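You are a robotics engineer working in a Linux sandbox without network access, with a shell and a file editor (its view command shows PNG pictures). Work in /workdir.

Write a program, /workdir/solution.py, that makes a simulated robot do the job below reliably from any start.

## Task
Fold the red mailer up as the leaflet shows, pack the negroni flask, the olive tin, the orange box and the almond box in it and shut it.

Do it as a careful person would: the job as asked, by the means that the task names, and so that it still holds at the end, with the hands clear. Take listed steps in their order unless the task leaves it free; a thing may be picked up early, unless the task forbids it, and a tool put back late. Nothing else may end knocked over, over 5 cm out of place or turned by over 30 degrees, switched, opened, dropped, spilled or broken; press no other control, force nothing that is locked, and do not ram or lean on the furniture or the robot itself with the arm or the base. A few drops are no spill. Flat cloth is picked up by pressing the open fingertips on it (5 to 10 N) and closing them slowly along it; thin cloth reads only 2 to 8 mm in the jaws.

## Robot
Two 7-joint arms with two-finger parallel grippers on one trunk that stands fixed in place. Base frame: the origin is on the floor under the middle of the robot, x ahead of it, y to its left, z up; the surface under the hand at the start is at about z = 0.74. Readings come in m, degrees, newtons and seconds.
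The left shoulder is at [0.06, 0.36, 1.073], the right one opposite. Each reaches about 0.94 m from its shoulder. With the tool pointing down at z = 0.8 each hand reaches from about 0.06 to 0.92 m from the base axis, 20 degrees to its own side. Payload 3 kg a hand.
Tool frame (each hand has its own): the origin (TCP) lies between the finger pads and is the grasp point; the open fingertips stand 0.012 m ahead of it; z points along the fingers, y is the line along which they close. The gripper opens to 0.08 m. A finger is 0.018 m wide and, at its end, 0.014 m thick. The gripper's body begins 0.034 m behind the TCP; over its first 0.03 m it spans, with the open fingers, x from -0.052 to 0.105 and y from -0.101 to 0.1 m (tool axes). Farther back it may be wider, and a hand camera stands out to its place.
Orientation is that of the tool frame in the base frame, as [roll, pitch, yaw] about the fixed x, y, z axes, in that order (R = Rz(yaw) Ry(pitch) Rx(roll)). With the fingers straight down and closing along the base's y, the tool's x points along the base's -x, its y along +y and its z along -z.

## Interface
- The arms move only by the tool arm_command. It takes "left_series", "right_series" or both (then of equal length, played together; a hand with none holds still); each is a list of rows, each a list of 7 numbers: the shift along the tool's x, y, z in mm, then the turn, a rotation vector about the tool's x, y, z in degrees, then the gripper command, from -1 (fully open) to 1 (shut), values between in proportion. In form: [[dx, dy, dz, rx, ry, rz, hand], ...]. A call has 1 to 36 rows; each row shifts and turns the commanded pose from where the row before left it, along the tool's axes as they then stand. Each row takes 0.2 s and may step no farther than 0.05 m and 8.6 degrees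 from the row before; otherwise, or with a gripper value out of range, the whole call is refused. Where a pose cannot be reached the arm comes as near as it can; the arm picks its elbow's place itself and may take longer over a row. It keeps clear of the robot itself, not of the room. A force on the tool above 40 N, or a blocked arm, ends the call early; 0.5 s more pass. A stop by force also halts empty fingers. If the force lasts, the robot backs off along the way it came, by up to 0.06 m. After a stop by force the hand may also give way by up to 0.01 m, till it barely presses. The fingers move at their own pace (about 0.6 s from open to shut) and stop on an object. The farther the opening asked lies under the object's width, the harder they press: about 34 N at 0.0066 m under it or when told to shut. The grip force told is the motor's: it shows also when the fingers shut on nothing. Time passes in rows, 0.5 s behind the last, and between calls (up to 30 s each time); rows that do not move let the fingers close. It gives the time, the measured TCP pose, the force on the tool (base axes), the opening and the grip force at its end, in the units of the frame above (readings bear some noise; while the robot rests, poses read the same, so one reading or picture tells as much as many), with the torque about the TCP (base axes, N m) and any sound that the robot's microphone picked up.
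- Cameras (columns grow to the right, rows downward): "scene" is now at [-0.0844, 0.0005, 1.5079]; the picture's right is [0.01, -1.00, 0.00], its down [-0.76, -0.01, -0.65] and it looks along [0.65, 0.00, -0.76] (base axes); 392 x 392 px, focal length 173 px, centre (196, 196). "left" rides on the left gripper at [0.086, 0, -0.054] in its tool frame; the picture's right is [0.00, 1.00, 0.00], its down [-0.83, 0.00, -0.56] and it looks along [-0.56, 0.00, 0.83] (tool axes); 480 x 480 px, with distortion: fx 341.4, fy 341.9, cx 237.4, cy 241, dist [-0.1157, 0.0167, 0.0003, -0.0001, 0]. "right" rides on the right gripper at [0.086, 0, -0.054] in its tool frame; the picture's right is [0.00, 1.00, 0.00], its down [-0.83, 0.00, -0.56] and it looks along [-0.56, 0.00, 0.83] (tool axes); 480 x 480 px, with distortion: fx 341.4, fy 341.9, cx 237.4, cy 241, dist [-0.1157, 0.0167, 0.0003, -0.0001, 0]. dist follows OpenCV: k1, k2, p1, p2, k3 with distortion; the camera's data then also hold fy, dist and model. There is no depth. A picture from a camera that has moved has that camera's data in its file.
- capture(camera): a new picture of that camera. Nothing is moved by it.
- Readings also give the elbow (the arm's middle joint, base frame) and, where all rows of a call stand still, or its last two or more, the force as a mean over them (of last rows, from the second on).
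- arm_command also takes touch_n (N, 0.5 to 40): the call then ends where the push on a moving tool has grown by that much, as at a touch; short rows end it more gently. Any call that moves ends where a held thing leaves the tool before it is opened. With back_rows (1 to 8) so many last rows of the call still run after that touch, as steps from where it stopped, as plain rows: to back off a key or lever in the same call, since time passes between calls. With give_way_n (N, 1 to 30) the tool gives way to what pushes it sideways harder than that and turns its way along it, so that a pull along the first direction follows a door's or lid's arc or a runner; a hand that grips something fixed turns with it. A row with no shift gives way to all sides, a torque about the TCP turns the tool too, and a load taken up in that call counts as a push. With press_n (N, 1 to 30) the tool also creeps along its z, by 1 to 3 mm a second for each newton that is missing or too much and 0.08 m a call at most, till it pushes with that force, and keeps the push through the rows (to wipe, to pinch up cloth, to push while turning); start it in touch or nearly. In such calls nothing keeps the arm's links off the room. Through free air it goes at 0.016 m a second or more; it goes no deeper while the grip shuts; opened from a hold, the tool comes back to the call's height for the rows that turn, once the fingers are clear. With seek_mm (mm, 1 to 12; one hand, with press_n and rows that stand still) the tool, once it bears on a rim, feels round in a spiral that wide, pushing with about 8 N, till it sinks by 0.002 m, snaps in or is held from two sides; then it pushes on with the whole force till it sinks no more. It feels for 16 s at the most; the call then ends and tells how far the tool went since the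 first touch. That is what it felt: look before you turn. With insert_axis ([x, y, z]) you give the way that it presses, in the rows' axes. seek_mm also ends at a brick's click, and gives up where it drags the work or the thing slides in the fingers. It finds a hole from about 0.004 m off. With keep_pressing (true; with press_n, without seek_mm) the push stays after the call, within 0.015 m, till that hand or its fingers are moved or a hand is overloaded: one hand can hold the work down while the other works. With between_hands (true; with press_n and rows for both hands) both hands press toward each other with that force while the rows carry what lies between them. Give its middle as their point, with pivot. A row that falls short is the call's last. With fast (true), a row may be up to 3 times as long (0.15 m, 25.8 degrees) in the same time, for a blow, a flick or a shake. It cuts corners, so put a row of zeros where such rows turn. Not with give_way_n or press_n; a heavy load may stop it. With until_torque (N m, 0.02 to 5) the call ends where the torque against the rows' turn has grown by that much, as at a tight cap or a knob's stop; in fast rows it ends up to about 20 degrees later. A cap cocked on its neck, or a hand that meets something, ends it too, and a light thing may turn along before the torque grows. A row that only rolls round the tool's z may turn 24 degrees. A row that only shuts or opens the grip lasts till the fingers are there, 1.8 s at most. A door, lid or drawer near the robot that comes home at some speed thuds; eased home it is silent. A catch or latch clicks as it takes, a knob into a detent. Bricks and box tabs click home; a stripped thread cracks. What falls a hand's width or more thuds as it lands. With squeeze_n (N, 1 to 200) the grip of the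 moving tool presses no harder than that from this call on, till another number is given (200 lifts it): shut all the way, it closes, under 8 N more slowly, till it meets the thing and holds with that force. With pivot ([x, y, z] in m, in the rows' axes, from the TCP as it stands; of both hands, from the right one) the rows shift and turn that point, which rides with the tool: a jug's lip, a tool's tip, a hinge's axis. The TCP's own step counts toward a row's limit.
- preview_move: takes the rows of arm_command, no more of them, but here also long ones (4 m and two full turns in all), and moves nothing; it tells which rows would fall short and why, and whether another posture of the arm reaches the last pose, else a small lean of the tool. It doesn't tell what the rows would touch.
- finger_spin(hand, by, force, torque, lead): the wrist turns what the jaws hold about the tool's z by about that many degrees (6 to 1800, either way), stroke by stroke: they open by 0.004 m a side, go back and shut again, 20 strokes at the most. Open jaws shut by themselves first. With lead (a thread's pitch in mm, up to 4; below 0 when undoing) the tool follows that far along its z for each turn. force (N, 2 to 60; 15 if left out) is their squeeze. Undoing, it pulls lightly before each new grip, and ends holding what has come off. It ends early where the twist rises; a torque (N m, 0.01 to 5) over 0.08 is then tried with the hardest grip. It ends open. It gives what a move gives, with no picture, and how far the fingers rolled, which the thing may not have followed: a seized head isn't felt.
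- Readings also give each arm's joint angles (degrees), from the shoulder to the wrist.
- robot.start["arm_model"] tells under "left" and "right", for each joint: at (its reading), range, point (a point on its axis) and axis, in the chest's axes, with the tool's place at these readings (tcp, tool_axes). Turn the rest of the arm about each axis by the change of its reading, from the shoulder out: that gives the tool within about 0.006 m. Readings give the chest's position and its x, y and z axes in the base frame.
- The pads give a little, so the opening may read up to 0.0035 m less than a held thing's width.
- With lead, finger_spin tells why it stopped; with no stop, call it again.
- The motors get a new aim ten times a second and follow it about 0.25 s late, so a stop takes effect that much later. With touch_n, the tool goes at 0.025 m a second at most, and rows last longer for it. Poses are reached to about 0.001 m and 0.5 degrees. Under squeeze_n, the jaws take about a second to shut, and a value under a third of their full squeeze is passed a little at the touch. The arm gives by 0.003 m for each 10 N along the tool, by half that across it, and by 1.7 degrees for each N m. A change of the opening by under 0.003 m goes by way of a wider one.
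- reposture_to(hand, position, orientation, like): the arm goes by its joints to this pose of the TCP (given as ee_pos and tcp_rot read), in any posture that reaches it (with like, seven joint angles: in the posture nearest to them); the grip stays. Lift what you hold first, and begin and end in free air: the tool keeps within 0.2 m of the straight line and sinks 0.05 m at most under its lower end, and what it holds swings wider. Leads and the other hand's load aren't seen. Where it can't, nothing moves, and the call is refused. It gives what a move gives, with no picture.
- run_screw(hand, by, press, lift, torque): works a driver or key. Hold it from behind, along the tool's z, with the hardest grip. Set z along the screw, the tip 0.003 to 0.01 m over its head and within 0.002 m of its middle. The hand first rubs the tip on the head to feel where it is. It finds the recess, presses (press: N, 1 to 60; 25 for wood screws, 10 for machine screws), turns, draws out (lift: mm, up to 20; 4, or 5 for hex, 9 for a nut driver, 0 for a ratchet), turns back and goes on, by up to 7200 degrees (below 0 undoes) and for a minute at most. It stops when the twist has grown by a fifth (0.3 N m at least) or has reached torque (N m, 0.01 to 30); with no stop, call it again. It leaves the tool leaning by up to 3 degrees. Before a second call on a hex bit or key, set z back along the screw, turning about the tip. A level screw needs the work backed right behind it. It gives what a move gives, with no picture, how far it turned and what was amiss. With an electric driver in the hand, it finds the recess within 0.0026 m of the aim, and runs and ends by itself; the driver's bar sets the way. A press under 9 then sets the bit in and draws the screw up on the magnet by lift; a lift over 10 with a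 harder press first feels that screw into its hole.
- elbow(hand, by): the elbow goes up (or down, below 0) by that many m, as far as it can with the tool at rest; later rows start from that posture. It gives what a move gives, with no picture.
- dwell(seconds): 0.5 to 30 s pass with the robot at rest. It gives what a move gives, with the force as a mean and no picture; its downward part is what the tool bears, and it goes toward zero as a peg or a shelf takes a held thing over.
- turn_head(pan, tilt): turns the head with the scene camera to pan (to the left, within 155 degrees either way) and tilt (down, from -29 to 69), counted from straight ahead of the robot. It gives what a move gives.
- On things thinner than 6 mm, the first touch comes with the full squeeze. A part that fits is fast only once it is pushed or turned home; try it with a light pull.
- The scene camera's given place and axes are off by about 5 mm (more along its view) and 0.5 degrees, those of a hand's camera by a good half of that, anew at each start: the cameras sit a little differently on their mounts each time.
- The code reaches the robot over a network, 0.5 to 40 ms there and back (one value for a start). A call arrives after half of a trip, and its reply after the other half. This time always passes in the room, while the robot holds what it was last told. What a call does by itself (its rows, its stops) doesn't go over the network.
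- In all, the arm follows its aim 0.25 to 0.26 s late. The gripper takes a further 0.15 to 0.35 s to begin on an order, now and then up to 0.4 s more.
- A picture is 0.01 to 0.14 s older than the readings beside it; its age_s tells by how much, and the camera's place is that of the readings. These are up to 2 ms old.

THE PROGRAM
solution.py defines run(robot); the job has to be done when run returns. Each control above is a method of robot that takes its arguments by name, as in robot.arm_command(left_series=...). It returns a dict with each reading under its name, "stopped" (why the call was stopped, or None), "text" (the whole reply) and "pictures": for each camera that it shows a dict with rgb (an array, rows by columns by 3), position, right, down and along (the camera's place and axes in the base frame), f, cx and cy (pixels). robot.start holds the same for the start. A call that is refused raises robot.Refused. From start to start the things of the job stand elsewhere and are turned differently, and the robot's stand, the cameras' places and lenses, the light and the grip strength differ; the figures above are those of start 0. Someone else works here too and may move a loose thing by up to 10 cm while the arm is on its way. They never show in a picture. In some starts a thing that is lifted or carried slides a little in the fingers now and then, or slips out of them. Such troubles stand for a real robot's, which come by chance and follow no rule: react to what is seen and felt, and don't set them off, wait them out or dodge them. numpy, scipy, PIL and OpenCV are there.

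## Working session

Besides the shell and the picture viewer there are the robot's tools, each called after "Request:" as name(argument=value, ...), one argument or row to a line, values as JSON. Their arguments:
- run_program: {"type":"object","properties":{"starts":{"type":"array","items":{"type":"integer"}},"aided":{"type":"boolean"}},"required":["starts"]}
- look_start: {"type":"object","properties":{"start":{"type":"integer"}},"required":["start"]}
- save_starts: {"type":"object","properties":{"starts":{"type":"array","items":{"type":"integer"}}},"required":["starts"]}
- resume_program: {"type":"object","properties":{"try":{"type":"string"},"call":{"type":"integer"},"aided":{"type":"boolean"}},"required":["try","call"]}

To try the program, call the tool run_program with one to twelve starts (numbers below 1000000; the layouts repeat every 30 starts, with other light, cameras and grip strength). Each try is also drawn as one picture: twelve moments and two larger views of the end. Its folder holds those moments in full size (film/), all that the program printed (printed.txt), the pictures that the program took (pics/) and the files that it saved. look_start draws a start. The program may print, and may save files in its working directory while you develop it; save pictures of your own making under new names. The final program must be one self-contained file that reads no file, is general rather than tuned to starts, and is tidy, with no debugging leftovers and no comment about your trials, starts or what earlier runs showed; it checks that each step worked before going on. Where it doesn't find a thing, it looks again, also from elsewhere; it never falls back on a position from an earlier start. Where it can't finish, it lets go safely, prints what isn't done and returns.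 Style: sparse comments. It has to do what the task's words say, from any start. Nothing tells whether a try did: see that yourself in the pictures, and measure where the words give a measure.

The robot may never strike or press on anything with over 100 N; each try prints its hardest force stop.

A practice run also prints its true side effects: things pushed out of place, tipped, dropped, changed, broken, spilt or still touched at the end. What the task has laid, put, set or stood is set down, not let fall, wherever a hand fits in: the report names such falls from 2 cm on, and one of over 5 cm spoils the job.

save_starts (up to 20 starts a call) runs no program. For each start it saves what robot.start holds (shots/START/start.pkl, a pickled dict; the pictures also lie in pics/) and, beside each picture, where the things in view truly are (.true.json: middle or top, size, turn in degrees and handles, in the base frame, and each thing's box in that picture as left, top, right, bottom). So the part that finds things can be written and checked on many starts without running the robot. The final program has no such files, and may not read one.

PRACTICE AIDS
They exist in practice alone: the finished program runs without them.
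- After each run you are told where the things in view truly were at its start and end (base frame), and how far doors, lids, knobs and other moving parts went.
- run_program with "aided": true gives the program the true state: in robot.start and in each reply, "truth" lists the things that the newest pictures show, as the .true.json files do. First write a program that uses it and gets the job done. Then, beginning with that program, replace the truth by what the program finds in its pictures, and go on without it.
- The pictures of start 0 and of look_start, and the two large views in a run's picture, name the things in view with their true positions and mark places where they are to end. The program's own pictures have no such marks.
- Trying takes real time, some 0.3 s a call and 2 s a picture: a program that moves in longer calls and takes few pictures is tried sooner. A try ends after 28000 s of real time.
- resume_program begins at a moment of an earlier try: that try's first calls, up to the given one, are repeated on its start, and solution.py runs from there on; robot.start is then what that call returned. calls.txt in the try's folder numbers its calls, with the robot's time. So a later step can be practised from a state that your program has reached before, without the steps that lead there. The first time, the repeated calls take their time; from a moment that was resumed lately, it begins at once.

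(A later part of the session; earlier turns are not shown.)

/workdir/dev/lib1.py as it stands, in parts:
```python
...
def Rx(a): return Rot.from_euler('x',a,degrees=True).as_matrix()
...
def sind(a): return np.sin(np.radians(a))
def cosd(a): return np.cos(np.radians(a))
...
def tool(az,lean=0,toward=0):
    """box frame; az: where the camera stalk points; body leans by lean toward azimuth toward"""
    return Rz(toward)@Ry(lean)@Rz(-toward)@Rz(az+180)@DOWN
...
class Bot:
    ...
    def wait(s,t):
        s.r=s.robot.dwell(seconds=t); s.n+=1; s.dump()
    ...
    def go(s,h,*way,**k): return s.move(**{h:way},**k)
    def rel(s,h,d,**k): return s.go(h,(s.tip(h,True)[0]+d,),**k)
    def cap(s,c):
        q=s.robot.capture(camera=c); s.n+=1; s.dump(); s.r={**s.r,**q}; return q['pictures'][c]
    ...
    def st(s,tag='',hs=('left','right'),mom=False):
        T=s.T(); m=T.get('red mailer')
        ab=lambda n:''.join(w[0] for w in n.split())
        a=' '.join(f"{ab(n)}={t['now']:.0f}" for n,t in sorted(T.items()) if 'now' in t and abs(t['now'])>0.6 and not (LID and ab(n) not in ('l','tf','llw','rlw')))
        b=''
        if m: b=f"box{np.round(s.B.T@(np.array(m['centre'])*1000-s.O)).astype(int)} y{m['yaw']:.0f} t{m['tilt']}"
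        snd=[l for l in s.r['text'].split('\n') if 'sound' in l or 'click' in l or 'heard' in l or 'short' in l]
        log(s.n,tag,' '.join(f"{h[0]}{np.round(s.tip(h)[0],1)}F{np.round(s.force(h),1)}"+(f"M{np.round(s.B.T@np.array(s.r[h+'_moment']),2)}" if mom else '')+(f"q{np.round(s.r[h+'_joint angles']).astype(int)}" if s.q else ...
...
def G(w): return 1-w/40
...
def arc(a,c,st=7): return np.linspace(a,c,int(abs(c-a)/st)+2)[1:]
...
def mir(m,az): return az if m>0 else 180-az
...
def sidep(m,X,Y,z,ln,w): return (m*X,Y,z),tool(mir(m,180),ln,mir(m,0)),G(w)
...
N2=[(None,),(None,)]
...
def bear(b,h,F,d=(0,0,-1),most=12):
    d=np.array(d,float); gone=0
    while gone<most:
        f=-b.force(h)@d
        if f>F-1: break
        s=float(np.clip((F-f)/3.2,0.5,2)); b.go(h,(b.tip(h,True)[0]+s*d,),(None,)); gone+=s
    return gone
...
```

```bash
cd /workdir; cat dev/lib1.py | sed -n 1,270p
```

```text
import numpy as np, cv2, pickle, time
from scipy.spatial.transform import Rotation as Rot
DOWN=np.diag([-1.,1,-1])
def Rx(a): return Rot.from_euler('x',a,degrees=True).as_matrix()
def Ry(a): return Rot.from_euler('y',a,degrees=True).as_matrix()
def Rz(a): return Rot.from_euler('z',a,degrees=True).as_matrix()
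def sind(a): return np.sin(np.radians(a))
def cosd(a): return np.cos(np.radians(a))
LOG=[]
RESUME=None
LID=True
class Abort(Exception): pass
def run(robot):
    try: main(robot)
    except Abort:
        log('aborted'); robot.capture(camera='scene')

def log(*a):
    LOG.append(' '.join(str(x) for x in a)); open('log.txt','w').write('\n'.join(LOG)+'\n')
def tool(az,lean=0,toward=0):
    """box frame; az: where the camera stalk points; body leans by lean toward azimuth toward"""
    return Rz(toward)@Ry(lean)@Rz(-toward)@Rz(az+180)@DOWN
def split(h,R):
    u=-R[:,2]; ax=np.array([-u[1],u[0],0]); sn=np.linalg.norm(ax)
    v=ax/sn*np.arctan2(sn,u[2]) if sn>1e-9 else ax
    x=Rot.from_rotvec(-v).apply(R[:,0]); mid=100 if h=='left' else 260
    az=(np.degrees(np.arctan2(x[1],x[0]))-mid+180)%360+mid-180
    return np.array([*np.degrees(v[:2]),az])
def join(a): return Rot.from_rotvec([a[0],a[1],0],degrees=True).as_matrix()@Rz(a[2]+180)@DOWN
class Bot:
    def __init__(s,robot):
        s.robot=robot; s.r=robot.start
        s.cmd={h:s.meas(h) for h in ('left','right')}
        s.g={h:1-s.r[h+'_grip_width']/0.04 for h in s.cmd}
        s.g={h:float(np.clip(v,-1,1)) for h,v in s.g.items()}
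        s.O=np.zeros(3); s.B=np.eye(3); s.n=0
        s.hist={}; s.soft=False; s.q=False
        if RESUME:
            s.n=RESUME['n']; s.O=np.array(RESUME['O']); s.B=np.array(RESUME['B']); s.g=RESUME['g']
            s.cmd={h:(np.array(p),np.array(R)) for h,(p,R) in RESUME['cmd'].items()}
    def dump(s):
        s.hist[s.n]=dict(n=s.n,O=s.O.tolist(),B=s.B.tolist(),g=dict(s.g),cmd={h:(p.tolist(),R.tolist()) for h,(p,R) in s.cmd.items()})
        pickle.dump(s.hist,open('state.pkl','wb'))
    def wait(s,t):
        s.r=s.robot.dwell(seconds=t); s.n+=1; s.dump()
    def meas(s,h):
        return np.array(s.r[h+'_ee_pos'])*1000, Rot.from_euler('xyz',s.r[h+'_tcp_rot'],degrees=True).as_matrix()
    def frame(s,x,y,yaw): s.O=np.array([x,y,740.]); s.B=Rz(yaw); s.dump()
    def tip(s,h,cmd=False):
        p,R=s.cmd[h] if cmd else s.meas(h)
        return s.B.T@(p+R[:,2]*12-s.O), s.B.T@R
    def force(s,h): return s.B.T@np.array(s.r[h+'_contact_force'])
    def plan(s,h,way,step,ang):
        p,R=s.tip(h,True); g=s.g[h]; out=[]
        for w in way:
            p1=p if w[0] is None else np.array(w[0],float); R1=w[1] if len(w)>1 and w[1] is not None else R
            g=w[2] if len(w)>2 else g
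            a0,a1=split(h,s.B@R),split(h,s.B@R1)
            n=int(max(1,np.ceil(np.linalg.norm(p1-p)/step-1e-6),np.ceil(np.linalg.norm(a1-a0)/ang-1e-6)))
            while True:
                seg=[]; last=s.O+s.B@p-(s.B@R)[:,2]*12; Rl=s.B@R; ok=True
                for i in range(1,n+1):
                    Ri=join(a0+(a1-a0)*i/n); q=s.O+s.B@(p+(p1-p)*i/n)-Ri[:,2]*12
                    ok&=np.linalg.norm(q-last)<49.5 and np.degrees(Rot.from_matrix(Rl.T@Ri).magnitude())<8.5
                    seg.append((q,Ri,g)); last,Rl=q,Ri
                if ok: break
                n+=1
            out+=seg
            p,R=p1,R1
        return out
    def move(s,left=None,right=None,step=40,ang=8,**k):
        P={h:s.plan(h,w,step,ang) for h,w in (('left',left),('right',right)) if w}
        n=max(len(v) for v in P.values())
        for v in P.values(): v+=[v[-1]]*(n-len(v))
        for a in range(0,n,36):
            args={}
            for h,v in P.items():
                p,R=s.cmd[h]; rows=[]
                for p1,R1,g in v[a:a+36]:
                    rows.append([float(x) for x in (*(R.T@(p1-p)),*np.degrees(Rot.from_matrix(R.T@R1).as_rotvec()),g)]); p,R=p1,R1
                args[h+'_series']=rows; s.cmd[h]=(p,R); s.g[h]=g
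            s.r=s.robot.arm_command(**args,**k); s.n+=1; s.dump()
            if s.r['stopped']:
                for h in (P if 'as much as was asked' in s.r['stopped'] else s.cmd): s.cmd[h]=s.meas(h)
                if 'as much as was asked' not in s.r['stopped']: log('STOP',s.r['stopped'])
                if 'as much as was asked' not in s.r['stopped'] and not s.soft: s.st('stop'); raise Abort()
                return False
        for h in P:
            e=np.linalg.norm(s.meas(h)[0]-s.cmd[h][0])
            if e>15: log('FAR',h,e,s.r['text']); raise Abort()
            if np.linalg.norm(s.force(h))<1.6 and np.linalg.norm(s.r[h+'_moment'])<0.08: s.cmd[h]=s.meas(h); s.dump()
        return True
    def jump(s,h,p,R,like=None):
        W=s.B@R; q=s.O+s.B@np.array(p,float)-W[:,2]*12; t=s.r['clock']
        az=split(h,W)[2]; j1=-np.degrees(np.arctan2(q[1]-(360 if h=='left' else -360),q[0]-60))
        if like is None: like=[j1,30,0,125,0,40,(az-180 if h=='left' else az-180)*-1+j1]
        if h=='left' and like[6]>119: like[6]-=360
        like[6]=float(np.clip((az-180+j1+45+180)%360-180-45,-209,119))
        s.r=s.robot.reposture_to(hand=h,position=[float(v) for v in q/1000],orientation=[float(v) for v in Rot.from_matrix(W).as_euler('xyz',degrees=True)],like=[float(v) for v in like])
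        s.n+=1; s.cmd[h]=(q,W); s.dump(); s.st(f"jump {s.r['clock']-t:.1f}s {s.r['stopped']}",[h])
    def go(s,h,*way,**k): return s.move(**{h:way},**k)
    def rel(s,h,d,**k): return s.go(h,(s.tip(h,True)[0]+d,),**k)
    def cap(s,c):
        q=s.robot.capture(camera=c); s.n+=1; s.dump(); s.r={**s.r,**q}; return q['pictures'][c]
    def T(s): return {t['name'].replace('red mailer ',''):t for t in s.r.get('truth',[])}
    def sync(s):
        m=s.T()['red mailer']; s.frame(m['centre'][0]*1000,m['centre'][1]*1000,m['yaw'])
    def st(s,tag='',hs=('left','right'),mom=False):
        T=s.T(); m=T.get('red mailer')
        ab=lambda n:''.join(w[0] for w in n.split())
        a=' '.join(f"{ab(n)}={t['now']:.0f}" for n,t in sorted(T.items()) if 'now' in t and abs(t['now'])>0.6 and not (LID and ab(n) not in ('l','tf','llw','rlw')))
        b=''
        if m: b=f"box{np.round(s.B.T@(np.array(m['centre'])*1000-s.O)).astype(int)} y{m['yaw']:.0f} t{m['tilt']}"
        snd=[l for l in s.r['text'].split('\n') if 'sound' in l or 'click' in l or 'heard' in l or 'short' in l]
        log(s.n,tag,' '.join(f"{h[0]}{np.round(s.tip(h)[0],1)}F{np.round(s.force(h),1)}"+(f"M{np.round(s.B.T@np.array(s.r[h+'_moment']),2)}" if mom else '')+(f"q{np.round(s.r[h+'_joint angles']).astype(int)}" if s.q else '') for h in hs),b,a,*snd)
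    def settle(s,h,z,tol=0.35):
        for i in range(8):
            e=s.tip(h)[0][2]-z
            if abs(e)<tol: break
            s.rel(h,[0,0,-float(np.clip(e*0.7,-1.5,1.5))],step=0.5)
        return i
np.set_printoptions(suppress=True)
PIV={'back wall':(0,88.4),'lid':(0,175),'tuck flap':(0,258.5),'front wall':(0,-88)}
for _n,_s in (('left',-1),('right',1)):
    for _k,_v in {'outer wall':(128.3,0),'wall top':(160.8,0),'inner wall':(192.6,0),'back ear':(121,87.3),'front ear':(121,-87.3),'lid wing':(108,177.5)}.items(): PIV[_n+' '+_k]=(_s*_v[0],_v[1])
def fit_flat(b):
    T=b.T(); A=[(0,0)]+[PIV[n] for n in T if n in PIV]; W=[T['red mailer']['centre'][:2]]+[T[n]['centre'][:2] for n in T if n in PIV]
    A=np.array(A,float); W=np.array(W)*1000; a=A-A.mean(0); w=W-W.mean(0)
    yaw=np.degrees(np.arctan2((a[:,0]*w[:,1]-a[:,1]*w[:,0]).sum(),(a*w).sum())); o=W.mean(0)-Rz(yaw)[:2,:2]@A.mean(0)
    b.frame(*o,yaw); log('frame',np.round(o,1),round(yaw,2),np.abs(A@Rz(yaw)[:2,:2].T+o-W).max().round(1))
def meanF(b,h):
    b.go(h,(None,),(None,),(None,),(None,),(None,)); return b.force(h)
def two(cA,cB,lean,inward,stalk_in=False):
    """pose whose fingertips' inner lower edges lie at cA and cB"""
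    cA=np.array(cA,float); cB=np.array(cB,float); u=(cA-cB)/np.linalg.norm(cA-cB)
    i=np.array(inward,float); i=i-u*(i@u); i/=np.linalg.norm(i)
    up=np.cross(u,i); up*=np.sign(up[2])
    f=i*cosd(lean)+up*sind(lean); z=i*sind(lean)-up*cosd(lean)
    x=f if stalk_in else -f
    return (cA+cB)/2-9*f, np.stack([x,np.cross(z,x),z],1)
def wallpose(th,r,X=0,off=0,az=180,Y0=-59,z0=1.5):
    """hand along the front wall at angle th, tips r from the crease, off toward the outer face"""
    u=np.array([0,-cosd(th),sind(th)]); n=np.array([0,-sind(th),-cosd(th)])
    return np.array([X,Y0,z0])+r*u+off*n, tool(az,90-th,-90)
def wrap(a): return (a+180)%360-180
def drag(b,x,y,yaw,dz=2.0,step=8,n=4):
    """truth-aided two-handed drag of the flat blank"""
    for it in range(n):
        b.cap('scene'); m=b.T()['red mailer']; c=np.array([*m['centre'][:2],0])*1000; a0=m['yaw']
        da=wrap(yaw-a0); c0=c+Rz(a0)@[0,55,0]; c1=np.array([x,y,0])+Rz(yaw)@[0,55,0]
        log('drag',np.round(c),a0,'left',np.round(c1-c0),da)
        if abs(da)<1.6 and np.linalg.norm(c1-c0)<5: break
        da=np.clip(da,-70,70); b.frame(0,0,0)
        def way(h,t,z):
            s=1 if h=='left' else -1; az=90*s+da*(t-0.5)
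            return (c0+(c1-c0)*t+80*np.array([cosd(az),sind(az),0])+[0,0,z],tool(az,12,az+35*s),1)
        z0=3.2+9*sind(10)+14*sind(7)
        both=lambda ts,z,**k: b.move(**{h:[way(h,t,z) for t in ts] for h in ('left','right')},**k)
        if b.tip('left')[0][2]>100: both([0],100)
        both([0],z0+5); both([0],z0+1,step=3); both([0],z0-dz,step=1.5); b.st('press')
        N=int(max(abs(da)*80/57,np.linalg.norm(c1-c0))/step)+1
        both(np.linspace(0,1,N+1)[1:],z0-dz); b.st('end'); both([1],25)
    b.cap('scene'); b.sync()
def G(w): return 1-w/40
def fork(phi,g,Y,z,X=-35,az=180):
    """upper finger's inner tip corner at (Y,z)"""
    n=np.array([0,-sind(phi),-cosd(phi)]); return np.array([X,Y,z])+g/2*n,tool(az,90-phi,-90),G(g)
def preview(b,h,*way,step=45,ang=8):
    p,R=b.cmd[h]; rows=[]
    for p1,R1,g in b.plan(h,way,step,ang):
        rows.append([float(x) for x in (*(R.T@(p1-p)),*np.degrees(Rot.from_matrix(R.T@R1).as_rotvec()),g)]); p,R=p1,R1
    q=b.robot.preview_move(**{h+'_series':rows[:36]}); b.n+=1; b.dump(); return len(rows),q['text']
def pushf(th,r,ln,X=0,g=-1):
    """inner fingertip corner on the outer face of the front wall"""
    c=np.array([X,-59-r*cosd(th)-1.5*sind(th),1.5+r*sind(th)-1.5*cosd(th)])
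    return c-9*np.array([0,cosd(ln),sind(ln)]),tool(-90,ln,-90),g
def pushw(s,th,r,ln,X,g):
    """fingertip corner on the outer face of the front (s=-1) or back (s=1) wall"""
    c=np.array([X,s*(59+r*cosd(th)+1.5*sind(th)),1.5+r*sind(th)-1.5*cosd(th)])
    return c-9*np.array([0,-s*cosd(ln),sind(ln)]),tool(90*s,ln,90*s),g
def hold(b,h,x,y,R,g,ln,F=20):
    z=3.2+9*sind(ln)
    b.go(h,((x,y,z+25),R,g),((x,y,z+5),)); b.go(h,((x,y,z+0.5),),step=2.5); b.go(h,((x,y,z-F/3.3),),step=1.6); b.st('hold')
def unhold(b,h):
    p=b.tip(h)[0]; b.go(h,(p+[0,0,4],),step=4); b.go(h,(p+[0,0,25],))
def arc(a,c,st=7): return np.linspace(a,c,int(abs(c-a)/st)+2)[1:]
def dirv(a): return np.array([cosd(a),sind(a),0.])
UP=np.array([0,0,1.])
def flap(c,az,th,r,ln,g=1):
    """closed fingertips' corner on the outer face of a flap whose crease passes through c"""
    u=dirv(az); p=np.array([c[0],c[1],1.5])+u*(r*cosd(th)+1.5*sind(th))+UP*(r*sind(th)-1.5*cosd(th))
    return p+9*(u*cosd(ln)-UP*sind(ln)),tool(az,ln,az),g
def carry(b,h,x,y,yaw,step=25,ang=5):
    p,R=b.tip(h,True); a0=np.degrees(np.arctan2(b.B[1,0],b.B[0,0])); da=wrap(yaw-a0); d=b.B.T@(np.array([x,y,740.])-b.O)
    n=int(max(abs(da)/ang,np.linalg.norm(d)/step))+2; T=(1-np.cos(np.linspace(0,np.pi,int(n*1.4)+1)[1:]))/2
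    b.go(h,*[(d*t+Rz(da*t)@p,Rz(da*t)@R) for t in T]); b.frame(x,y,yaw)
def pinch(b,h,X,az,z=27,ln=0,tw=0):
    R=tool(az,ln,tw); u=-R[:,2]; p=np.array([X,-62,z])
    b.go(h,(p+u*55,R,G(40)),(p,)); b.go(h,(p+[0,3,0],R,G(12))); b.go(h,(None,None,1)); b.go(h,(None,),(None,))
def unpinch(b,h,up=60):
    b.go(h,(None,None,G(55))); p,R=b.tip(h,True); p=p+[0,-8,0]; b.go(h,(p,),(p-R[:,2]*up,))
def wing(b,s,top):
    h,o=('left','right') if s>0 else ('right','left'); az=90-90*s; c=(87*s,189)
    P=lambda t,r=40: flap(c,az,t,r,np.interp(t,[110,165],[18,8]))
    p,R,g=P(-20,58)
    b.move(**{h:[(p+[0,0,70],R,1)],o:[((-5*s,99,60),tool(az+180,22,az+180),-1)]}); b.st('over')
    hold(b,o,-5*s,99,tool(az+180,22,az+180),-1,22)
    b.go(h,(p+[0,0,25],),P(-20,58),P(-20,47),step=15); b.st('under')
    b.go(h,*[P(t,np.interp(t,[-20,15,45],[47,43,40])) for t in arc(-20,90)]); b.st(90)
    b.go(h,*[P(t) for t in arc(90,150)]); b.st(150)
    b.go(h,*[P(t) for t in arc(150,top,4)],(None,),(None,),(None,)); b.st(top)
    b.go(h,*[P(t) for t in arc(top,80,10)],P(75,50)); b.st('back')
    unhold(b,o)
    b.move(**{k:[(b.tip(k)[0]*[1,1,0]+[0,0,70],)] for k in (h,o)})
def ramp(c,az,th,R,d,ln):
    """the flap's free edge lies d up the side of the closed fingers"""
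    u=dirv(az); p=np.array([c[0],c[1],0])+R*(u*cosd(th)+UP*sind(th))-d*(u*sind(ln)+UP*cosd(ln))
    return p+9*(u*cosd(ln)-UP*sind(ln)),tool(az,ln,az),1

def turn(p,R,c,Q,d=(0,0,0)): return np.array(c)+Q@(p-c)+d,Q@R

def backwall(b,top=150,X=-40):
    c=(X,59); p0,R0=b.tip('left',True); E=lambda t,d: ramp(c,90,t,224,d,55); C=np.array([0,-59,0])
    p,R,g=E(18,16); H=lambda ln,z,y=0: turn(p0,R0,C,Rx(ln),(0,y,z))
    b.move(left=[H(0,30),H(43,115,-8)],right=[(p+[0,45,40],R,1),(p+[0,45,0],)]); b.wait(0.7); b.cap('scene'); b.st('lifted'); log(b.T()['tuck flap'])
    b.go('right',(p,))
    b.go('left',H(36,75,-10),H(15,40,-8),H(0,1,-1),step=20,ang=4); b.st('down')
def backwall2(b,top=150,X=-40):
    c=(X,59); E=lambda t,d: ramp(c,90,t,224,d,55)
    unpinch(b,'left'); b.go('left',((-151,-22,90),tool(180,32,180),G(30))); b.st('over')
    hold(b,'left',-151,-22,tool(180,32,180),G(30),32,22)
    b.go('right',*[E(t,np.interp(t,[18,35],[16,12])) for t in arc(18,35,4)]); b.st(35)
    P=lambda t: flap((X,54),90,t,np.interp(t,[35,70,100,125],[215,185,100,52]),np.interp(t,[80,140],[55,18]))
    for a,e in ((35,70),(70,100),(100,125),(125,top)):
        b.go('right',*[P(t) for t in arc(a,e,5)]); b.st(e)
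    b.go('right',*[(None,)]*10); b.st('held')
    b.go('right',*[P(t) for t in arc(top,70,7)]); b.st('back')

def mir(m,az): return az if m>0 else 180-az
def earpose(m,s,psi,r,az,ln,z):
    R=tool(mir(m,az),ln,mir(m,az)); n=np.array([m*sind(psi),s*cosd(psi),0]); e=np.array([m*cosd(psi),-s*sind(psi),0])
    return np.array([95*m,62 if s>0 else -59,z])+r*e+n*(1.5+9*abs(n@R[:,0])+16*abs(n@R[:,1])),R,1
def ears(b,m,top=128):
    h='right' if m>0 else 'left'; I=np.interp
    B=lambda t: earpose(m,1,t,I(t,[0,50],[46,38]),I(t,[45,105],[0,-65]),I(t,[45,95],[39,18]),I(t,[45,95],[32,27]))
    F=lambda t: earpose(m,-1,t,38,-65,18,27)
    p,R,g=B(-30); out=np.array([m*70,0,0])
    b.go(h,(p+out+[0,0,80],R,1),(p+out*.5,),(p,)); b.st('behind')
    for a,c in ((-30,45),(45,95),(95,top)):
        b.go(h,*[B(t) for t in arc(a,c,8)]); b.st(c)
    b.cap('scene')
    b.go(h,*[B(t) for t in arc(top,85,10)],((m*150,-5,27),),((m*185,-20,27),F(0)[1]),((m*185,-100,27),),F(-30)); b.st('front')
    for a,c in ((-30,60),(60,top)):
        b.go(h,*[F(t) for t in arc(a,c,8)]); b.st(c)
    b.go(h,*[F(t) for t in arc(top,50,10)],((m*170,-30,40),)); b.st('ears')
def sidep(m,X,Y,z,ln,w): return (m*X,Y,z),tool(mir(m,180),ln,mir(m,0)),G(w)
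def ears2(b,m,Xe=80,ln=58,z=27):
    h='right' if m>0 else 'left'; S=lambda X,Y,w: sidep(m,X,Y,z,ln,w)
    b.go(h,sidep(m,230,0,90,ln,80))
    for s,y0 in ((1,50),(-1,-46)):
        b.go(h,S(175,y0,80),S(137,y0,80),step=30); b.st('astride')
        b.go(h,S(135,20*s,80),S(131,10*s,60),S(122,0,40),(None,),(None,),step=10); b.st('45')
        b.go(h,S(Xe,0,40),(None,),(None,),step=10); b.st('in'); b.cap('left' if m>0 else 'right')
        b.go(h,S(165,0,40)); b.st('out')
def lifted(b,h,p0,R0,m,z,rx,ry):
    return turn(p0,R0,np.array([p0[0],-59,0]),Ry(-m*ry)@Rx(rx),(0,0,z))
def ears3(b,m,Xe=82,ln=58,z=27):
    h='right' if m>0 else 'left'; S=lambda X,Y,w: sidep(m,X,Y,z,ln,w); N=[(None,),(None,)]
    b.go(h,sidep(m,230,0,90,ln,80))
    for s,y0,y1 in ((-1,-42,-4),(1,50,8)):
```

```bash
cd /workdir; cat dev/lib1.py | sed -n 270,560p
```

```text
    for s,y0,y1 in ((-1,-42,-4),(1,50,8)):
        b.go(h,S(175,y0,80),S(140,y0,80),step=30)
        b.go(h,S(138,y1+s*24,70),S(132,y1+s*10,44),S(122,y1,30),S(108,y1,30),*N,step=8); b.st('pulled')
        b.go(h,S(165,y1,30)); b.st('out')
    b.go(h,S(165,4,70),*N,S(132,4,70)); b.go(h,S(120,3,56),S(108,2,40),step=6); b.st('90')
    b.go(h,S(Xe,2,40),*N,step=7); b.st('in')
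    b.go(h,S(165,0,40)); b.st('out')
def sideflap(b,m):
    h,o=('right','left') if m>0 else ('left','right'); I=np.interp
    p0,R0=b.tip(o,True); p0[2]+=4
    b.move(**{h:[sidep(m,250,0,30,52,0),sidep(m,245,0,14,52,0)],o:[(p0,),lifted(b,o,p0,R0,m,20,8,5)]},step=20,ang=4)
    b.go(h,sidep(m,205,0,14,52,0),step=20); b.st('under')
    b.go(o,(p0,R0),(p0-[0,0,4],),step=8,ang=3); b.st('lowered')
def peg(m,th,ph,r,ln,az,Y=-10,w=0):
    """inner finger's tip edge on the outer face of the inner wall"""
    C=np.array([98.3,1.5])+59.2*np.array([cosd(th),sind(th)])+3.25*np.array([-sind(th),cosd(th)]); a=th+ph
    c=C+r*np.array([cosd(a),sind(a)])+4.7*np.array([sind(a),-cosd(a)])
    top=9*abs(cosd(az))+(w/2+14)*abs(sind(az)); low=9*abs(cosd(az))+w/2*abs(sind(az))
    c=c+(top if a<180-ln else low if w>5 else -top)*np.array([cosd(ln),-sind(ln)])
    return (m*c[0],Y,c[1]),tool(mir(m,az),ln,mir(m,0)),G(w)
def ears3(b,m,Xe=70,ln=61,z=27):
    h='right' if m>0 else 'left'; S=lambda X,Y,w: sidep(m,X,Y,z,ln,w); N=[(None,),(None,)]
    b.go(h,sidep(m,230,0,90,ln,80))
    for s,y0,y1,x1 in ((-1,-42,-4,108),(1,50,12,114)):
        b.go(h,S(175,y0,80),S(140,y0,80),step=30)
        b.go(h,S(138,y1+s*24,70),S(132,y1+s*10,44),S(122,y1,26),S(x1,y1,26),*N,step=8); b.st('pulled')
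        b.go(h,S(165,y1,30))
    b.go(h,S(165,4,70),*N,S(134,4,70)); b.go(h,S(122,3,56),S(108,2,40),S(90,2,40),step=6)
    b.go(h,S(Xe,2,54),*N,*N,step=5); b.st('in')
    b.go(h,S(165,0,40)); b.st('out')
def wallto(b,o,p0,R0,th,dz=0): return turn(p0,R0,np.array([0,-59,1.5]),Rx(90-th),(0,0,dz))
def sideflap(b,m):
    h,o=('right','left') if m>0 else ('left','right'); I=np.interp
    p0,R0=b.tip(o,True); p0[2]+=4
    b.move(**{h:[sidep(m,250,0,30,52,0),sidep(m,245,0,14,52,0)],o:[(p0,),lifted(b,o,p0,R0,m,20,8,5)]},step=20,ang=4)
    b.go(h,sidep(m,205,0,14,52,0),step=20); b.st('under')
    b.go(o,wallto(b,o,p0,R0,84),wallto(b,o,p0,R0,84,-4),step=8,ang=3); b.st('lowered')
    P=lambda t: peg(m,t,0,40,I(t,[60,90],[52,40]),I(t,[35,75],[180,270]))
    for a,c in ((8,35),(35,60),(60,75),(75,90)):
        if a==60: b.go(o,wallto(b,o,p0,R0,90,-4),ang=2)
        b.go(h,*[P(t) for t in arc(a,c,6)]); b.st(c)
def nip(m,X,z,ln,w,Y=-5):
    """inner finger's inner tip edge at X,z"""
    return (m*(X+w/2*cosd(ln)),Y,z-w/2*sind(ln)),tool(270,ln,mir(m,0)),G(w)
def fit_flat2(b):
    T=b.T(); a=np.array(T['left inner wall']['centre'])*1000; c=np.array(T['red mailer']['centre'])*1000; d=c-a
    b.frame(c[0],c[1],np.degrees(np.arctan2(d[1],d[0]))); log(b.O,d)
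def rollover(b,m):
    h='right' if m>0 else 'left'; N=[(None,),(None,)]
    Q=lambda f: peg(m,90,f,45,np.interp(f,[0,60],[40,25]),270)
    b.go(h,*[Q(t) for t in arc(0,30,6)])
    b.go(h,nip(m,92,88,28,0),nip(m,86,88,25,54),*N,step=5); b.st('open')
    b.go(h,nip(m,68,78,20,54),nip(m,54,64,18,54),step=6); b.cap(h); b.st('90')
    b.go(h,nip(m,53,50,10,50),step=5); b.st('110')
    b.go(h,nip(m,58,37,5,44),step=4); b.cap(h); b.st('130')
    b.go(h,nip(m,68,26,0,33),step=3); b.st('150')
    b.go(h,nip(m,77,21,0,24),step=3); b.cap(h); b.st('165')
    b.go(h,nip(m,85,21,0,16),step=2); b.st('175')
    b.go(h,(nip(m,90,21,0,10)[0],None,1),*N,step=1.5); b.cap(h); b.st('shut'); log(b.r[h+'_grip_width'],b.r['text'])
    b.go(h,(None,None,G(40)),*N); b.st('opened'); b.rel(h,[0,0,60]); b.cap(h); b.st('up')
def resync(b,h): b.cmd[h]=b.meas(h); b.dump()
def nudge(b,m):
    h='right' if m>0 else 'left'; S=lambda X,Y,z: sidep(m,X,Y,z,58,0)
    b.go(h,S(200,60,100),S(175,135,125),S(122,135,125)); b.go(h,S(122,100,130),S(122,62,130),S(122,80,130),S(122,100,130),step=9); b.go(h,S(190,100,130),S(230,0,90))
def heard(b): return [l for l in b.r['text'].split('\n') if l.startswith('heard')]
def rollover(b,m):
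    h,o=('right','left') if m>0 else ('left','right'); N=[(None,),(None,)]
    Q=lambda f: peg(m,90,f,45,np.interp(f,[0,60],[40,25]),270)
    b.go(h,*[Q(t) for t in arc(0,30,6)])
    b.go(h,nip(m,92,88,28,0),nip(m,86,88,25,54),*N,step=5)
    b.go(h,nip(m,68,78,20,54),nip(m,54,64,18,54),nip(m,53,52,10,50),step=6); b.cap(h); b.st('110')
    b.rel(o,[0,0,4],step=4); b.go(o,(None,None,G(40)),*N); p,R=b.tip(o,True)
    S=lambda X,Y,z: sidep(-m,X,Y,z,58,0)
    b.go(o,(p-R[:,2]*60,),((-220*m,-50,130),tool(270,30,mir(m,180)),1),S(190,60,125),S(175,135,125),S(122,135,125)); b.go(o,S(122,100,128),S(122,73,128),step=9); b.cap('scene'); b.st('held')
    b.go(h,nip(m,58,39,5,44),nip(m,68,29,0,33),nip(m,77,25,0,24),step=4); b.st('165')
    for k in range(3):
        b.go(h,((95*m,-5,25),None,1),*N,*N,*N,step=2,squeeze_n=8); b.st('shut'); log(b.r[h+'_grip_width'],b.r[h+'_grasp_force'])
        b.go(h,((95*m,-5,7),),*N,step=2); b.st('press')
        if heard(b): break
        b.go(h,(None,None,G(12)),*N); b.go(h,((95*m,-5,6),),*N); b.st('press2')
        if heard(b): break
        b.go(h,((95*m,-5,25),),step=4)
    b.go(h,((95*m,-5,25),),step=4,squeeze_n=200); b.go(h,(None,None,G(40)),*N); b.go(h,((95*m,-5,85),)); b.cap(h); b.st('up')
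    b.go(o,S(122,110,128),S(200,110,128),step=15)
def seat(b,m):
    h,o=('right','left') if m>0 else ('left','right'); N=[(None,),(None,)]
    def s(t): b.st(t,[h]); log(b.r[h+'_grip_width'],b.r[h+'_grasp_force'])
    for k in range(3):
        b.go(h,((95*m,-5,22),None,1),*N,*N,*N,step=2,squeeze_n=200); s('shut')
        b.go(h,*N,*N,squeeze_n=5); s('eased')
        b.go(h,((95*m,-5,6),),*N,step=2); s('press')
        if heard(b): break
        b.go(h,(None,None,G(12)),*N); b.go(h,((95*m,-5,5),),*N); s('press2')
        if heard(b): break
        b.go(h,((95*m,-5,22),),step=4)
    b.go(h,((95*m,-5,22),),step=4); b.go(h,(None,None,G(40)),*N,squeeze_n=200); b.go(h,((95*m,-5,85),)); b.cap(h); b.st('up')
    b.go(o,sidep(-m,122,110,128,58,0),sidep(-m,200,110,128,58,0),step=15)
def pack(b,h,name,X,z0):
    m=1 if h=='right' else -1; N=[(None,),(None,)]
    T=b.T()[name]; c=b.B.T@(np.array(T['centre'])*1000-b.O); a=T['yaw']-np.degrees(np.arctan2(b.B[1,0],b.B[0,0]))
    mid=270+20*m; az=(a-mid+90)%180+mid-90; R=tool(az,4,az); w=T['size'][1]*1000; P=tool(270,4,270)
    b.go(h,((c[0],c[1],90),R,G(76)),((c[0],c[1],30),),((c[0],c[1],9),)); f0=meanF(b,h); b.go(h,(None,None,1)); b.go(h,*N)
    b.go(h,((c[0],c[1],45),)); log(name,b.r[h+'_grip_width'],meanF(b,h)-f0)
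    b.go(h,((m*230,-10,45),P),((m*170,-10,85),),((X,0,85),))
    b.go(h,((X,2,max(19,z0+9.5)),),step=15); b.st('down',[h]); b.go(h,(None,None,G(w+4)),*N,*N); b.st('open',[h])
    b.go(h,((X,0,90),),step=20); b.go(h,((m*250,-10,100),))
N2=[(None,),(None,)]
def holdA(b,h,F=20):
    m=1 if h=='right' else -1; R=tool(270,25,270); z=41+9*sind(25)
    b.go(h,((m*200,-70,130),R,1),((m*34,-45,110),),((m*34,-15,z+8),)); b.go(h,((m*34,-15,z-F/3),),step=2); b.st('holdA',[h])
def leaveA(b,h):
    m=1 if h=='right' else -1
    b.go(h,((m*34,-15,55),),step=5); b.go(h,((m*34,-45,110),),((m*200,-70,130),))
def wingfold(b,m):
    h='right' if m>0 else 'left'; S=lambda X,Y,w: sidep(m,X,Y,122,70,w)
    b.go(h,S(220,30,0),S(180,82,0),S(129,82,0)); b.st('behind',[h])
    b.go(h,S(128,70,0),S(123,53,0),S(109,39,0),step=5); b.st('60',[h])
    b.go(h,S(109,53,28),S(107,66,56),step=5); b.st('opened',[h])
    b.go(h,S(97,59,56),S(56,56,56),step=5); b.st('138',[h])
    b.go(h,S(56,56,30),*N2,(None,None,1),*N2,*N2,*N2); b.st('flat',[h]); log(b.r[h+'_grip_width']); b.cap(h)
    b.go(h,S(56,56,70),*N2,S(130,56,70),S(220,30,70)); b.st('out',[h])
def tuckfold(b,m=1):
    h,o=('right','left') if m>0 else ('left','right'); S=lambda X,w,z=130: sidep(-m,X,57.5,z,75,w); V=lambda Y,z,w: ((-45*m,Y,z),tool(mir(m,0)),G(w))
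    b.move(**{o:[S(220,40),S(110,40)],h:[((200*m,0,250),tool(mir(m,0)),1),V(82,250,0),V(82,214,0)]}); b.go(o,S(110,12),(None,None,1),*N2,S(110,0,128)); b.st('held')
    b.go(h,V(70,213,0),V(53,208,0),V(39,194,0),step=5); b.st('60')
    b.go(h,V(53,194,28),V(66,192,56),step=5); b.st('opened')
    b.go(h,V(59,182,56),V(56,141,56),step=5); b.st('138')
    b.go(h,V(56,141,30),*N2,(None,None,1),*N2,*N2,*N2); b.st('flat'); log(b.r[h+'_grip_width']); b.cap(h)
    b.go(h,V(56,141,70),*N2,V(56,215,70),((200*m,-20,215),)); b.st('out')
    b.go(o,S(110,40),*N2,S(220,40))
def shut(b,h='right',lam=12,X=0):
    m=1 if h=='right' else -1; R=tool(mir(m,0),lam,270); u=np.array([0,-sind(lam),cosd(lam)]); f=np.array([0,-cosd(lam),-sind(lam)]); I=np.interp
    H=np.array([X,59,60.2]); rad=lambda a: np.array([0,-sind(a),cosd(a)]); nor=lambda a: np.array([0,cosd(a),sind(a)])
    A=lambda a,d=None: (H+(115.8-(I(a,[15,30,40],[3,1,0]) if d is None else d))*rad(a)+1.5*nor(a)-46*u+14*f,R,-1)
    B=lambda a,g: (H+63*rad(a)+1.5*nor(a)+g/2*f,R,G(g))
    p=A(0)[0]
    b.go(h,((200*m,-40,220),R,-1),(p+65*u,),A(0,-4)); b.go(h,A(0),step=2); b.st('palm',[h])
    b.go(h,*[A(a) for a in arc(0,20,3)]); b.st(20,[h])
    b.go(h,*[A(a) for a in arc(20,40,3)]); b.st(40,[h])
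    b.go(h,*[B(a,80) for a in arc(42,57,3)]); b.st(57,[h])
    b.go(h,*[B(57,g) for g in (72,64,58,53)],*N2); b.st('tucked',[h]); b.cap(h)
    b.go(h,*[B(a,53) for a in arc(57,72,2)]); b.st(72,[h])
    b.go(h,*[B(72,g) for g in (60,70,80)],*N2); b.st('opened',[h])
    b.go(h,*[B(a,80) for a in arc(72,90,2)]); b.st(90,[h])
    b.go(h,*[B(a,80) for a in arc(90,94,1)],*N2); b.st(94,[h])
    b.rel(h,[0,0,70],step=15); b.cap(h); b.st('up',[h])
def shut(b,h='right',lam=10,X=0,gap=50):
    m=1 if h=='right' else -1; R=tool(mir(m,0),lam,270); u=np.array([0,-sind(lam),cosd(lam)]); f=np.array([0,-cosd(lam),-sind(lam)]); I=np.interp
    H=np.array([X,59,60.2]); rad=lambda a: np.array([0,-sind(a),cosd(a)]); nor=lambda a: np.array([0,cosd(a),sind(a)])
    A=lambda a,d=None: (H+(115.8-(I(a,[12,25,38],[5,2,-1]) if d is None else d))*rad(a)+1.5*nor(a)-46*u+14*f,R,-1)
    B=lambda a,g: (H+63*rad(a)+1.5*nor(a)+g/2*f,R,G(g))
    p=A(0)[0]
    b.go(h,((200*m,-40,220),R,-1),(p+65*u,),A(0,-4)); b.go(h,A(0),step=2); b.st('palm',[h])
    b.go(h,*[A(a) for a in arc(0,20,3)]); b.st(20,[h])
    b.go(h,*[A(a) for a in arc(20,38,3)]); b.st(38,[h])
    b.go(h,*[B(a,80) for a in arc(40,54,3)]); b.st(54,[h])
    b.go(h,*[B(54,g) for g in np.linspace(80,gap,7)[1:] for _ in range(3)],*N2); b.st('tucked',[h])
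    b.go(h,*[B(a,gap) for a in arc(54,66,2)]); b.st(66,[h])
    b.go(h,*[B(a,gap) for a in arc(66,79,2)]); b.st(79,[h])
    b.go(h,(None,None,-1),*N2); b.st('opened',[h]); b.cap(h)
    b.rel(h,[0,0,-12],step=2); b.st('down',[h])
    for k in range(3): b.rel(h,[0,0,-2.5],step=1.5); b.st('down',[h])
    b.rel(h,[0,0,70],step=8); b.cap(h); b.st('up',[h])
def shut(b,m=1,dy=0):
    h,o=('right','left') if m>0 else ('left','right'); R=tool(mir(m,0),15,mir(m,0)); I=np.interp
    def A(a,d=None):
        r=115.8-(I(a,[15,32],[2.5,0]) if d is None else d)
        return (30*m,59-r*sind(a)+I(a,[60,90],[0,8])+dy,60.2+r*cosd(a)+1.5*sind(a)+9*sind(15)),R,1
    S=lambda X,Y,z: sidep(-m,X,Y+dy,z,62,0)
    b.move(**{h:[((200*m,-30,220),R,1),A(0,-35),A(0,-4)],o:[S(200,-95,100)]}); b.go(h,A(0),step=2); b.st('corner',[h])
    b.go(h,*[A(a) for a in arc(0,30,3)]); b.st(30,[h])
    b.go(h,*[A(a) for a in arc(30,57,3)]); b.st(57,[h])
    b.go(o,S(64,-95,86),S(64,-84,86)); b.go(o,S(64,-65,86),step=4); b.st('pushed')
    T=arc(57,72,1.5); b.move(**{h:[A(a) for a in T],o:[S(64,I(a,[57,72],[-65,-71]),I(a,[57,66],[86,75])) for a in T]}); b.st(72)
    b.go(o,S(64,-90,78),S(200,-95,100)); b.st('left off',[h])
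    b.go(h,*[A(a) for a in arc(72,88,2)]); b.st(88,[h])
    for a in (90,91.5,93): b.go(h,A(a),*N2,step=1.5); b.st(a,[h])
    b.rel(h,[0,0,15],step=3); b.st('up',[h]); b.rel(h,[0,0,60]); b.cap(h); b.st('up',[h])
def bear(b,h,F,d=(0,0,-1),most=12):
    d=np.array(d,float); gone=0
    while gone<most:
        f=-b.force(h)@d
        if f>F-1: break
        s=float(np.clip((F-f)/3.2,0.5,2)); b.go(h,(b.tip(h,True)[0]+s*d,),(None,)); gone+=s
    return gone
def shut(b,m=1,dy=0):
    h,o=('right','left') if m>0 else ('left','right'); R=tool(mir(m,0),15,mir(m,0)); I=np.interp
    def A(a,d=0): return np.array([30*m,59-(115.8-d)*sind(a)+dy,60.2+(115.8-d)*cosd(a)+1.5*sind(a)+9*sind(15)])
    S=lambda X,Y,z: sidep(-m,X,Y+dy,z,62,0)
    b.move(**{h:[((200*m,-30,220),R,1),(A(0,-35),),(A(0,-4),),*N2],o:[S(200,-95,100)]}); e=A(0,-4)-b.tip(h)[0]; log('err',e)
    b.go(h,(A(0)+e,),step=2); bear(b,h,8); d=(A(0)+e-b.tip(h,True)[0])[2]; log('d',d); b.st('corner',[h])
    P=lambda a: (A(a,I(a,[20,40],[d,d-2.5]))+e,)
    b.go(h,*[P(a) for a in arc(0,20,3)]); b.st(20,[h])
    b.go(h,*[P(a) for a in arc(20,40,3)]); b.st(40,[h])
    b.go(h,*[P(a) for a in arc(40,57,3)]); b.st(57,[h])
    b.go(o,S(64,-95,86),S(64,-84,86)); b.go(o,S(64,-60,86),step=4); b.st('pushed')
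    T=arc(57,71,1.5); b.move(**{h:[P(a) for a in T],o:[S(64,I(a,[57,64],[-60,-62]),I(a,[57,66],[86,75])) for a in T]}); b.st(71)
    b.go(o,S(64,-90,78),S(200,-95,100)); b.st('left off',[h])
    b.go(h,*[P(a) for a in arc(71,88,2)]); b.st(88,[h])
    for a in (90,91.5,93): b.go(h,P(a),*N2,step=1.5); b.st(a,[h])
    b.rel(h,[0,0,15],step=3); b.st('up',[h]); b.rel(h,[0,0,60]); b.cap(h); b.st('up',[h])
def flappath(th,gap,r=38):
    """(along the open flap, Y of the hand's middle) for the front finger folding a lid flap to th"""
    a=r*cosd(th)+1.5*sind(th); y=57.5-r*sind(th)+1.5*cosd(th)
    return a,y+gap/2+np.interp(th,[70,95],[14,3])
def tuckfold(b,m=1,top=112,gap=52):
    h,o=('right','left') if m>0 else ('left','right'); S=lambda X,w,z=130: sidep(-m,X,57.5,z,75,w)
    def V(th,up=0):
        a,y=flappath(th,gap); return ((-66*m,y,173+a+up),tool(mir(m,0)),G(gap))
    b.move(**{o:[S(220,40),S(110,40)],h:[((200*m,0,255),tool(mir(m,0)),G(gap)),V(-20,45),V(-20)]}); b.go(o,S(110,12),(None,None,1),*N2,S(110,0,126.5)); b.st('held')
    b.go(h,*[V(t) for t in arc(-20,50,7)]); b.st('50')
    b.go(h,*[V(t) for t in arc(50,top,6)]); b.st(top)
    b.go(h,*[V(t) for t in arc(top,40,12)],V(40,45),((200*m,-20,250),)); b.st('out')
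    b.go(o,S(110,40),*N2,S(220,40))
def wingfold(b,m,gap=54):
    h='right' if m>0 else 'left'; S=lambda X,Y,w=gap: sidep(m,X,Y,116,70,w)
    def V(th): a,y=flappath(th,gap); return S(90+a,y)
    b.go(h,S(220,30),S(190,112),V(-20)); b.st('behind',[h])
    b.go(h,*[V(t) for t in arc(-20,50,7)]); b.st('50',[h])
    b.go(h,*[V(t) for t in arc(50,95,7)]); b.st('95',[h])
    b.go(h,S(56,56),step=5); b.st('138',[h])
    b.go(h,S(56,56,30),*N2,(None,None,1),*N2,*N2); b.st('flat',[h]); log(b.r[h+'_grip_width'])
    b.go(h,S(56,56,70),*N2,S(130,56,70),S(220,30,70)); b.st('out',[h])
def shut(b,m=1,lam=10,gap=50):
    h,o=('left','right') if m>0 else ('right','left'); I=np.interp
    R=Rx(lam)@tool(mir(m,180),12,mir(m,180)); f=np.array([0,-cosd(lam),-sind(lam)])
    def P(a,th,r):
        t=a+th; y=59-114.3*sind(a)-r*sind(t)+1.5*cosd(t); z=60.2+114.3*cosd(a)+r*cosd(t)+1.5*sind(t)
        return np.array([58*m,y,z+1.9])-gap/2*f,R,G(gap)
    Q=lambda a: P(a,I(a,[0,30,55,66,78],[92,98,110,110,104]),I(a,[0,15,60,78],[28,33,33,20]))
    S=lambda X,Y,z: sidep(m,X,Y,z,65,0)
    b.move(**{h:[((-200*m,-30,230),R,G(gap)),(Q(0)[0]+[0,0,55],)],o:[S(220,30,90),S(170,90,50),S(85,90,45)]}); b.move(**{h:[(Q(0)[0]+[0,0,45],)],o:[S(85,77,45)]},step=6); b.st('ready')
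    b.go(h,Q(0),step=5); b.st('on')
    for a,c in ((0,20),(20,40),(40,55),(55,66),(66,78)): b.go(h,*[Q(t) for t in arc(a,c,2.5)]); b.st(c)
    b.go(h,(None,None,-1),*N2); b.st('opened'); b.cap(h)
    b.rel(h,[0,0,-12],step=2); b.st('down',[h]); bear(b,h,15); b.st('pressed')
    b.rel(h,[0,0,15],step=3); b.st('up',[h]); b.rel(h,[0,0,60]); b.cap(h); b.st('up',[h]); b.go(o,S(85,90,45),S(220,90,60))
```

```bash
cd /workdir; dev/lg; ls runs | tail -8; cat runs/065_start11/calls.txt | tail -14 | cut -c1-200
```

```text
22:53:37
260 held l[-109.3 58.6 128.9]F[-0.7 -1.1 6.4] r[-70.1 112.2 210.3]F[-0.7 -0.7 0.5] box[1 -1 2] y-90 t0 rlw=2
261 50 l[-108.8 56.6 129.]F[-0.5 -6.3 6.2] r[-64.9 71.5 202.5]F[-2.1 5.4 2.8] box[-1 -5 1] y-93 t0 l=2 rlw=2 tf=40
262 112 l[-108.7 58. 128.8]F[0.2 -2. 5.9] r[-65.3 50.9 163.7]F[0.3 0.6 5.] box[-1 -5 2] y-93 t0 llw=2 l=1 rlw=2 tf=112
263 out l[-108.8 58.5 128.8]F[-0.2 0.4 5.3] r[201.1 -19.4 251.9]F[-0.3 -0.7 -0.4] box[-1 -4 2] y-92 t0 llw=1 l=1 rlw=2 tf=56
265 tuck l[-218.1 59.2 129.]F[0.2 -0.8 -0.5] r[201. -19.7 251.7]F[-0.4 -0.1 -0.1] box[-1 -4 1] y-92 t0 llw=1 l=1 rlw=2 tf=56
267 holdA l[-33.9 -14.7 45.]F[-1.7 -0.6 12.4] box[-1 -4 1] y-92 t0 llw=1 l=1 rlw=2 tf=56
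268 behind r[125.6 113.3 111.8]F[0.2 -0.7 -0.5] box[-1 -4 1] y-92 t0 llw=1 l=1 rlw=1 tf=56
269 50 r[117.9 68.4 117.3]F[5. 1.9 -1.2] box[-1 -4 1] y-92 t0 llw=1 l=8 rlw=30 tf=56
270 95 r[91.1 48.6 116.7]F[3. 2.2 -0.6] box[-1 -4 1] y-92 t0 llw=1 l=8 rlw=92 tf=56
271 138 r[56.4 53.7 117.2]F[0.2 -1.1 -0.5] box[-1 -4 1] y-92 t0 llw=1 l=-2 rlw=142 tf=56
272 flat r[56.2 55.7 116.3]F[-0.3 -2.1 2.2] box[-1 -4 1] y-92 t0 llw=1 l=3 rlw=172 tf=55
0.0063
273 out r[220.4 28.9 115.6]F[-0.2 -1. -0.1] box[-1 -4 1] y-92 t0 llw=1 rlw=93 tf=55
277 holdA r[34.8 -15.3 44.5]F[1.9 0.6 7.8] box[-1 -4 1] y-92 t0 llw=1 rlw=93 tf=55
278 behind l[-127. 111.7 114.5]F[-0.7 -0. 0.1] box[-1 -4 1] y-92 t0 llw=1 rlw=93 tf=55
279 50 l[-115.5 70.1 116.8]F[-3.1 1.3 -1.4] box[-1 -5 1] y-92 t0 llw=41 l=6 rlw=93 tf=55
280 95 l[-86.8 50.5 117.2]F[-3.3 0.5 -0.2] box[-1 -6 1] y-92 t0 llw=103 l=6 rlw=93 tf=55
281 138 l[-55.4 55.8 118.1]F[-0.6 -0.6 0.9] box[-1 -6 1] y-92 t0 llw=144 l=-2 rlw=93 tf=55
282 flat l[-55.5 55.7 114.9]F[0. -2.6 0.6] box[-1 -6 1] y-91 t0 llw=172 l=2 rlw=93 tf=55
0.0066
283 out l[-218.8 29.1 115.3]F[-0.1 -0.1 0.] box[-1 -6 1] y-91 t0 llw=94 rlw=93 tf=55
286 left wing l[-218.2 29.7 114.7]F[0.5 -0.1 0.3] r[199.8 -70.7 129.3]F[-0.4 0.3 0.2] box[-1 -6 1] y-91 t0 llw=94 rlw=93
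288 ready l[57.7 55.5 226.1]F[-0.5 -0.3 -0.5] r[84.6 76.7 45.8]F[-0.2 -0.4 -0.6] box[0 0 1] y-92 t0 llw=94 rlw=93
289 on l[58.6 54.1 181.4]F[1.3 -1.5 1.6] r[84.5 76.8 45.9]F[1.8 0.2 0.4] box[1 0 2] y-91 t0 llw=94 l=-4 rlw=93
290 20 l[57.5 13.7 161.7]F[-0.2 -0.2 2.6] r[84.5 76.6 45.9]F[-0.7 0.2 0.] box[0 0 1] y-91 t0 llw=94 l=14 rlw=93
291 40 l[58.1 -11.6 130.9]F[-0.8 -0.7 3.5] r[84.5 76.6 45.9]F[-0.1 1.2 -0.4] box[0 0 1] y-91 t0 llw=94 l=31 rlw=93
292 55 l[58.6 -21.1 103.5]F[-0.5 -1.1 5.1] r[84.6 76.7 46.]F[0.5 1.4 0.5] box[0 1 1] y-91 t0 llw=94 l=49 rlw=93
293 66 l[58.5 -26.4 87.7]F[-0.1 -2.9 5.3] r[84.6 76.8 46.]F[0.1 1.3 0.7] box[0 1 1] y-91 t0 llw=94 l=63 rlw=93
STOP stopped in row 5 (left hand): the held thing left the tool; the commanded pose is now the measured one
294 stop l[58.5 -32. 73.8]F[-0.3 -0.5 0.] r[84.6 76.6 45.8]F[0.8 1.2 -0.4] box[0 1 1] y-92 t0 llw=93 l=77 rlw=93
aborted
058_start11
059_start11
060_start11
061_start11
062_start11
063_start11
064_start11
065_start11
282 489.7 s arm_command
283 492.4 s arm_command
284 493.7 s arm_command
285 495.8 s arm_command
286 495.8 s capture
287 503.4 s arm_command
288 504.5 s arm_command
289 506.8 s arm_command
290 509.2 s arm_command
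291 511.5 s arm_command
292 513.4 s arm_command
293 515.0 s arm_command
294 516.6 s arm_command
295 516.6 s capture
```

```bash
cd /workdir; dev/mk 065 293 <<'E'
def main(robot):
    b=Bot(robot); m=1; lam=10; gap=50; b.soft=True
    h,o=('left','right') if m>0 else ('right','left'); I=np.interp
    R=Rx(lam)@tool(mir(m,180),12,mir(m,180)); f=np.array([0,-cosd(lam),-sind(lam)])
    def P(a,th,r):
        t=a+th; y=59-114.3*sind(a)-r*sind(t)+1.5*cosd(t); z=60.2+114.3*cosd(a)+r*cosd(t)+1.5*sind(t)
        return np.array([58*m,y,z+1.9])-gap/2*f,R,G(gap)
    Q=lambda a: P(a,I(a,[0,30,55,66,78],[92,98,110,110,104]),I(a,[0,15,60,78],[28,33,33,20]))
    S=lambda X,Y,z: sidep(m,X,Y,z,65,0)
    b.go(h,*[Q(t) for t in arc(66,78,2.5)]); b.st(78)
    b.go(h,(None,None,-1),*N2); b.st('opened'); b.cap(h)
    b.rel(h,[0,0,-6],step=2); b.st('down',[h])
    for k in range(4): bear(b,h,4+4*k); b.st('pressed')
    b.rel(h,[0,0,15],step=3); b.st('up',[h]); b.rel(h,[0,0,60]); b.cap(h); b.st('up',[h]); b.go(o,S(85,90,45),S(220,90,60))
    b.go('left',((-250,-30,150),)); b.wait(20); b.cap('scene'); b.st('end')
E
```

```text
(no output)
```

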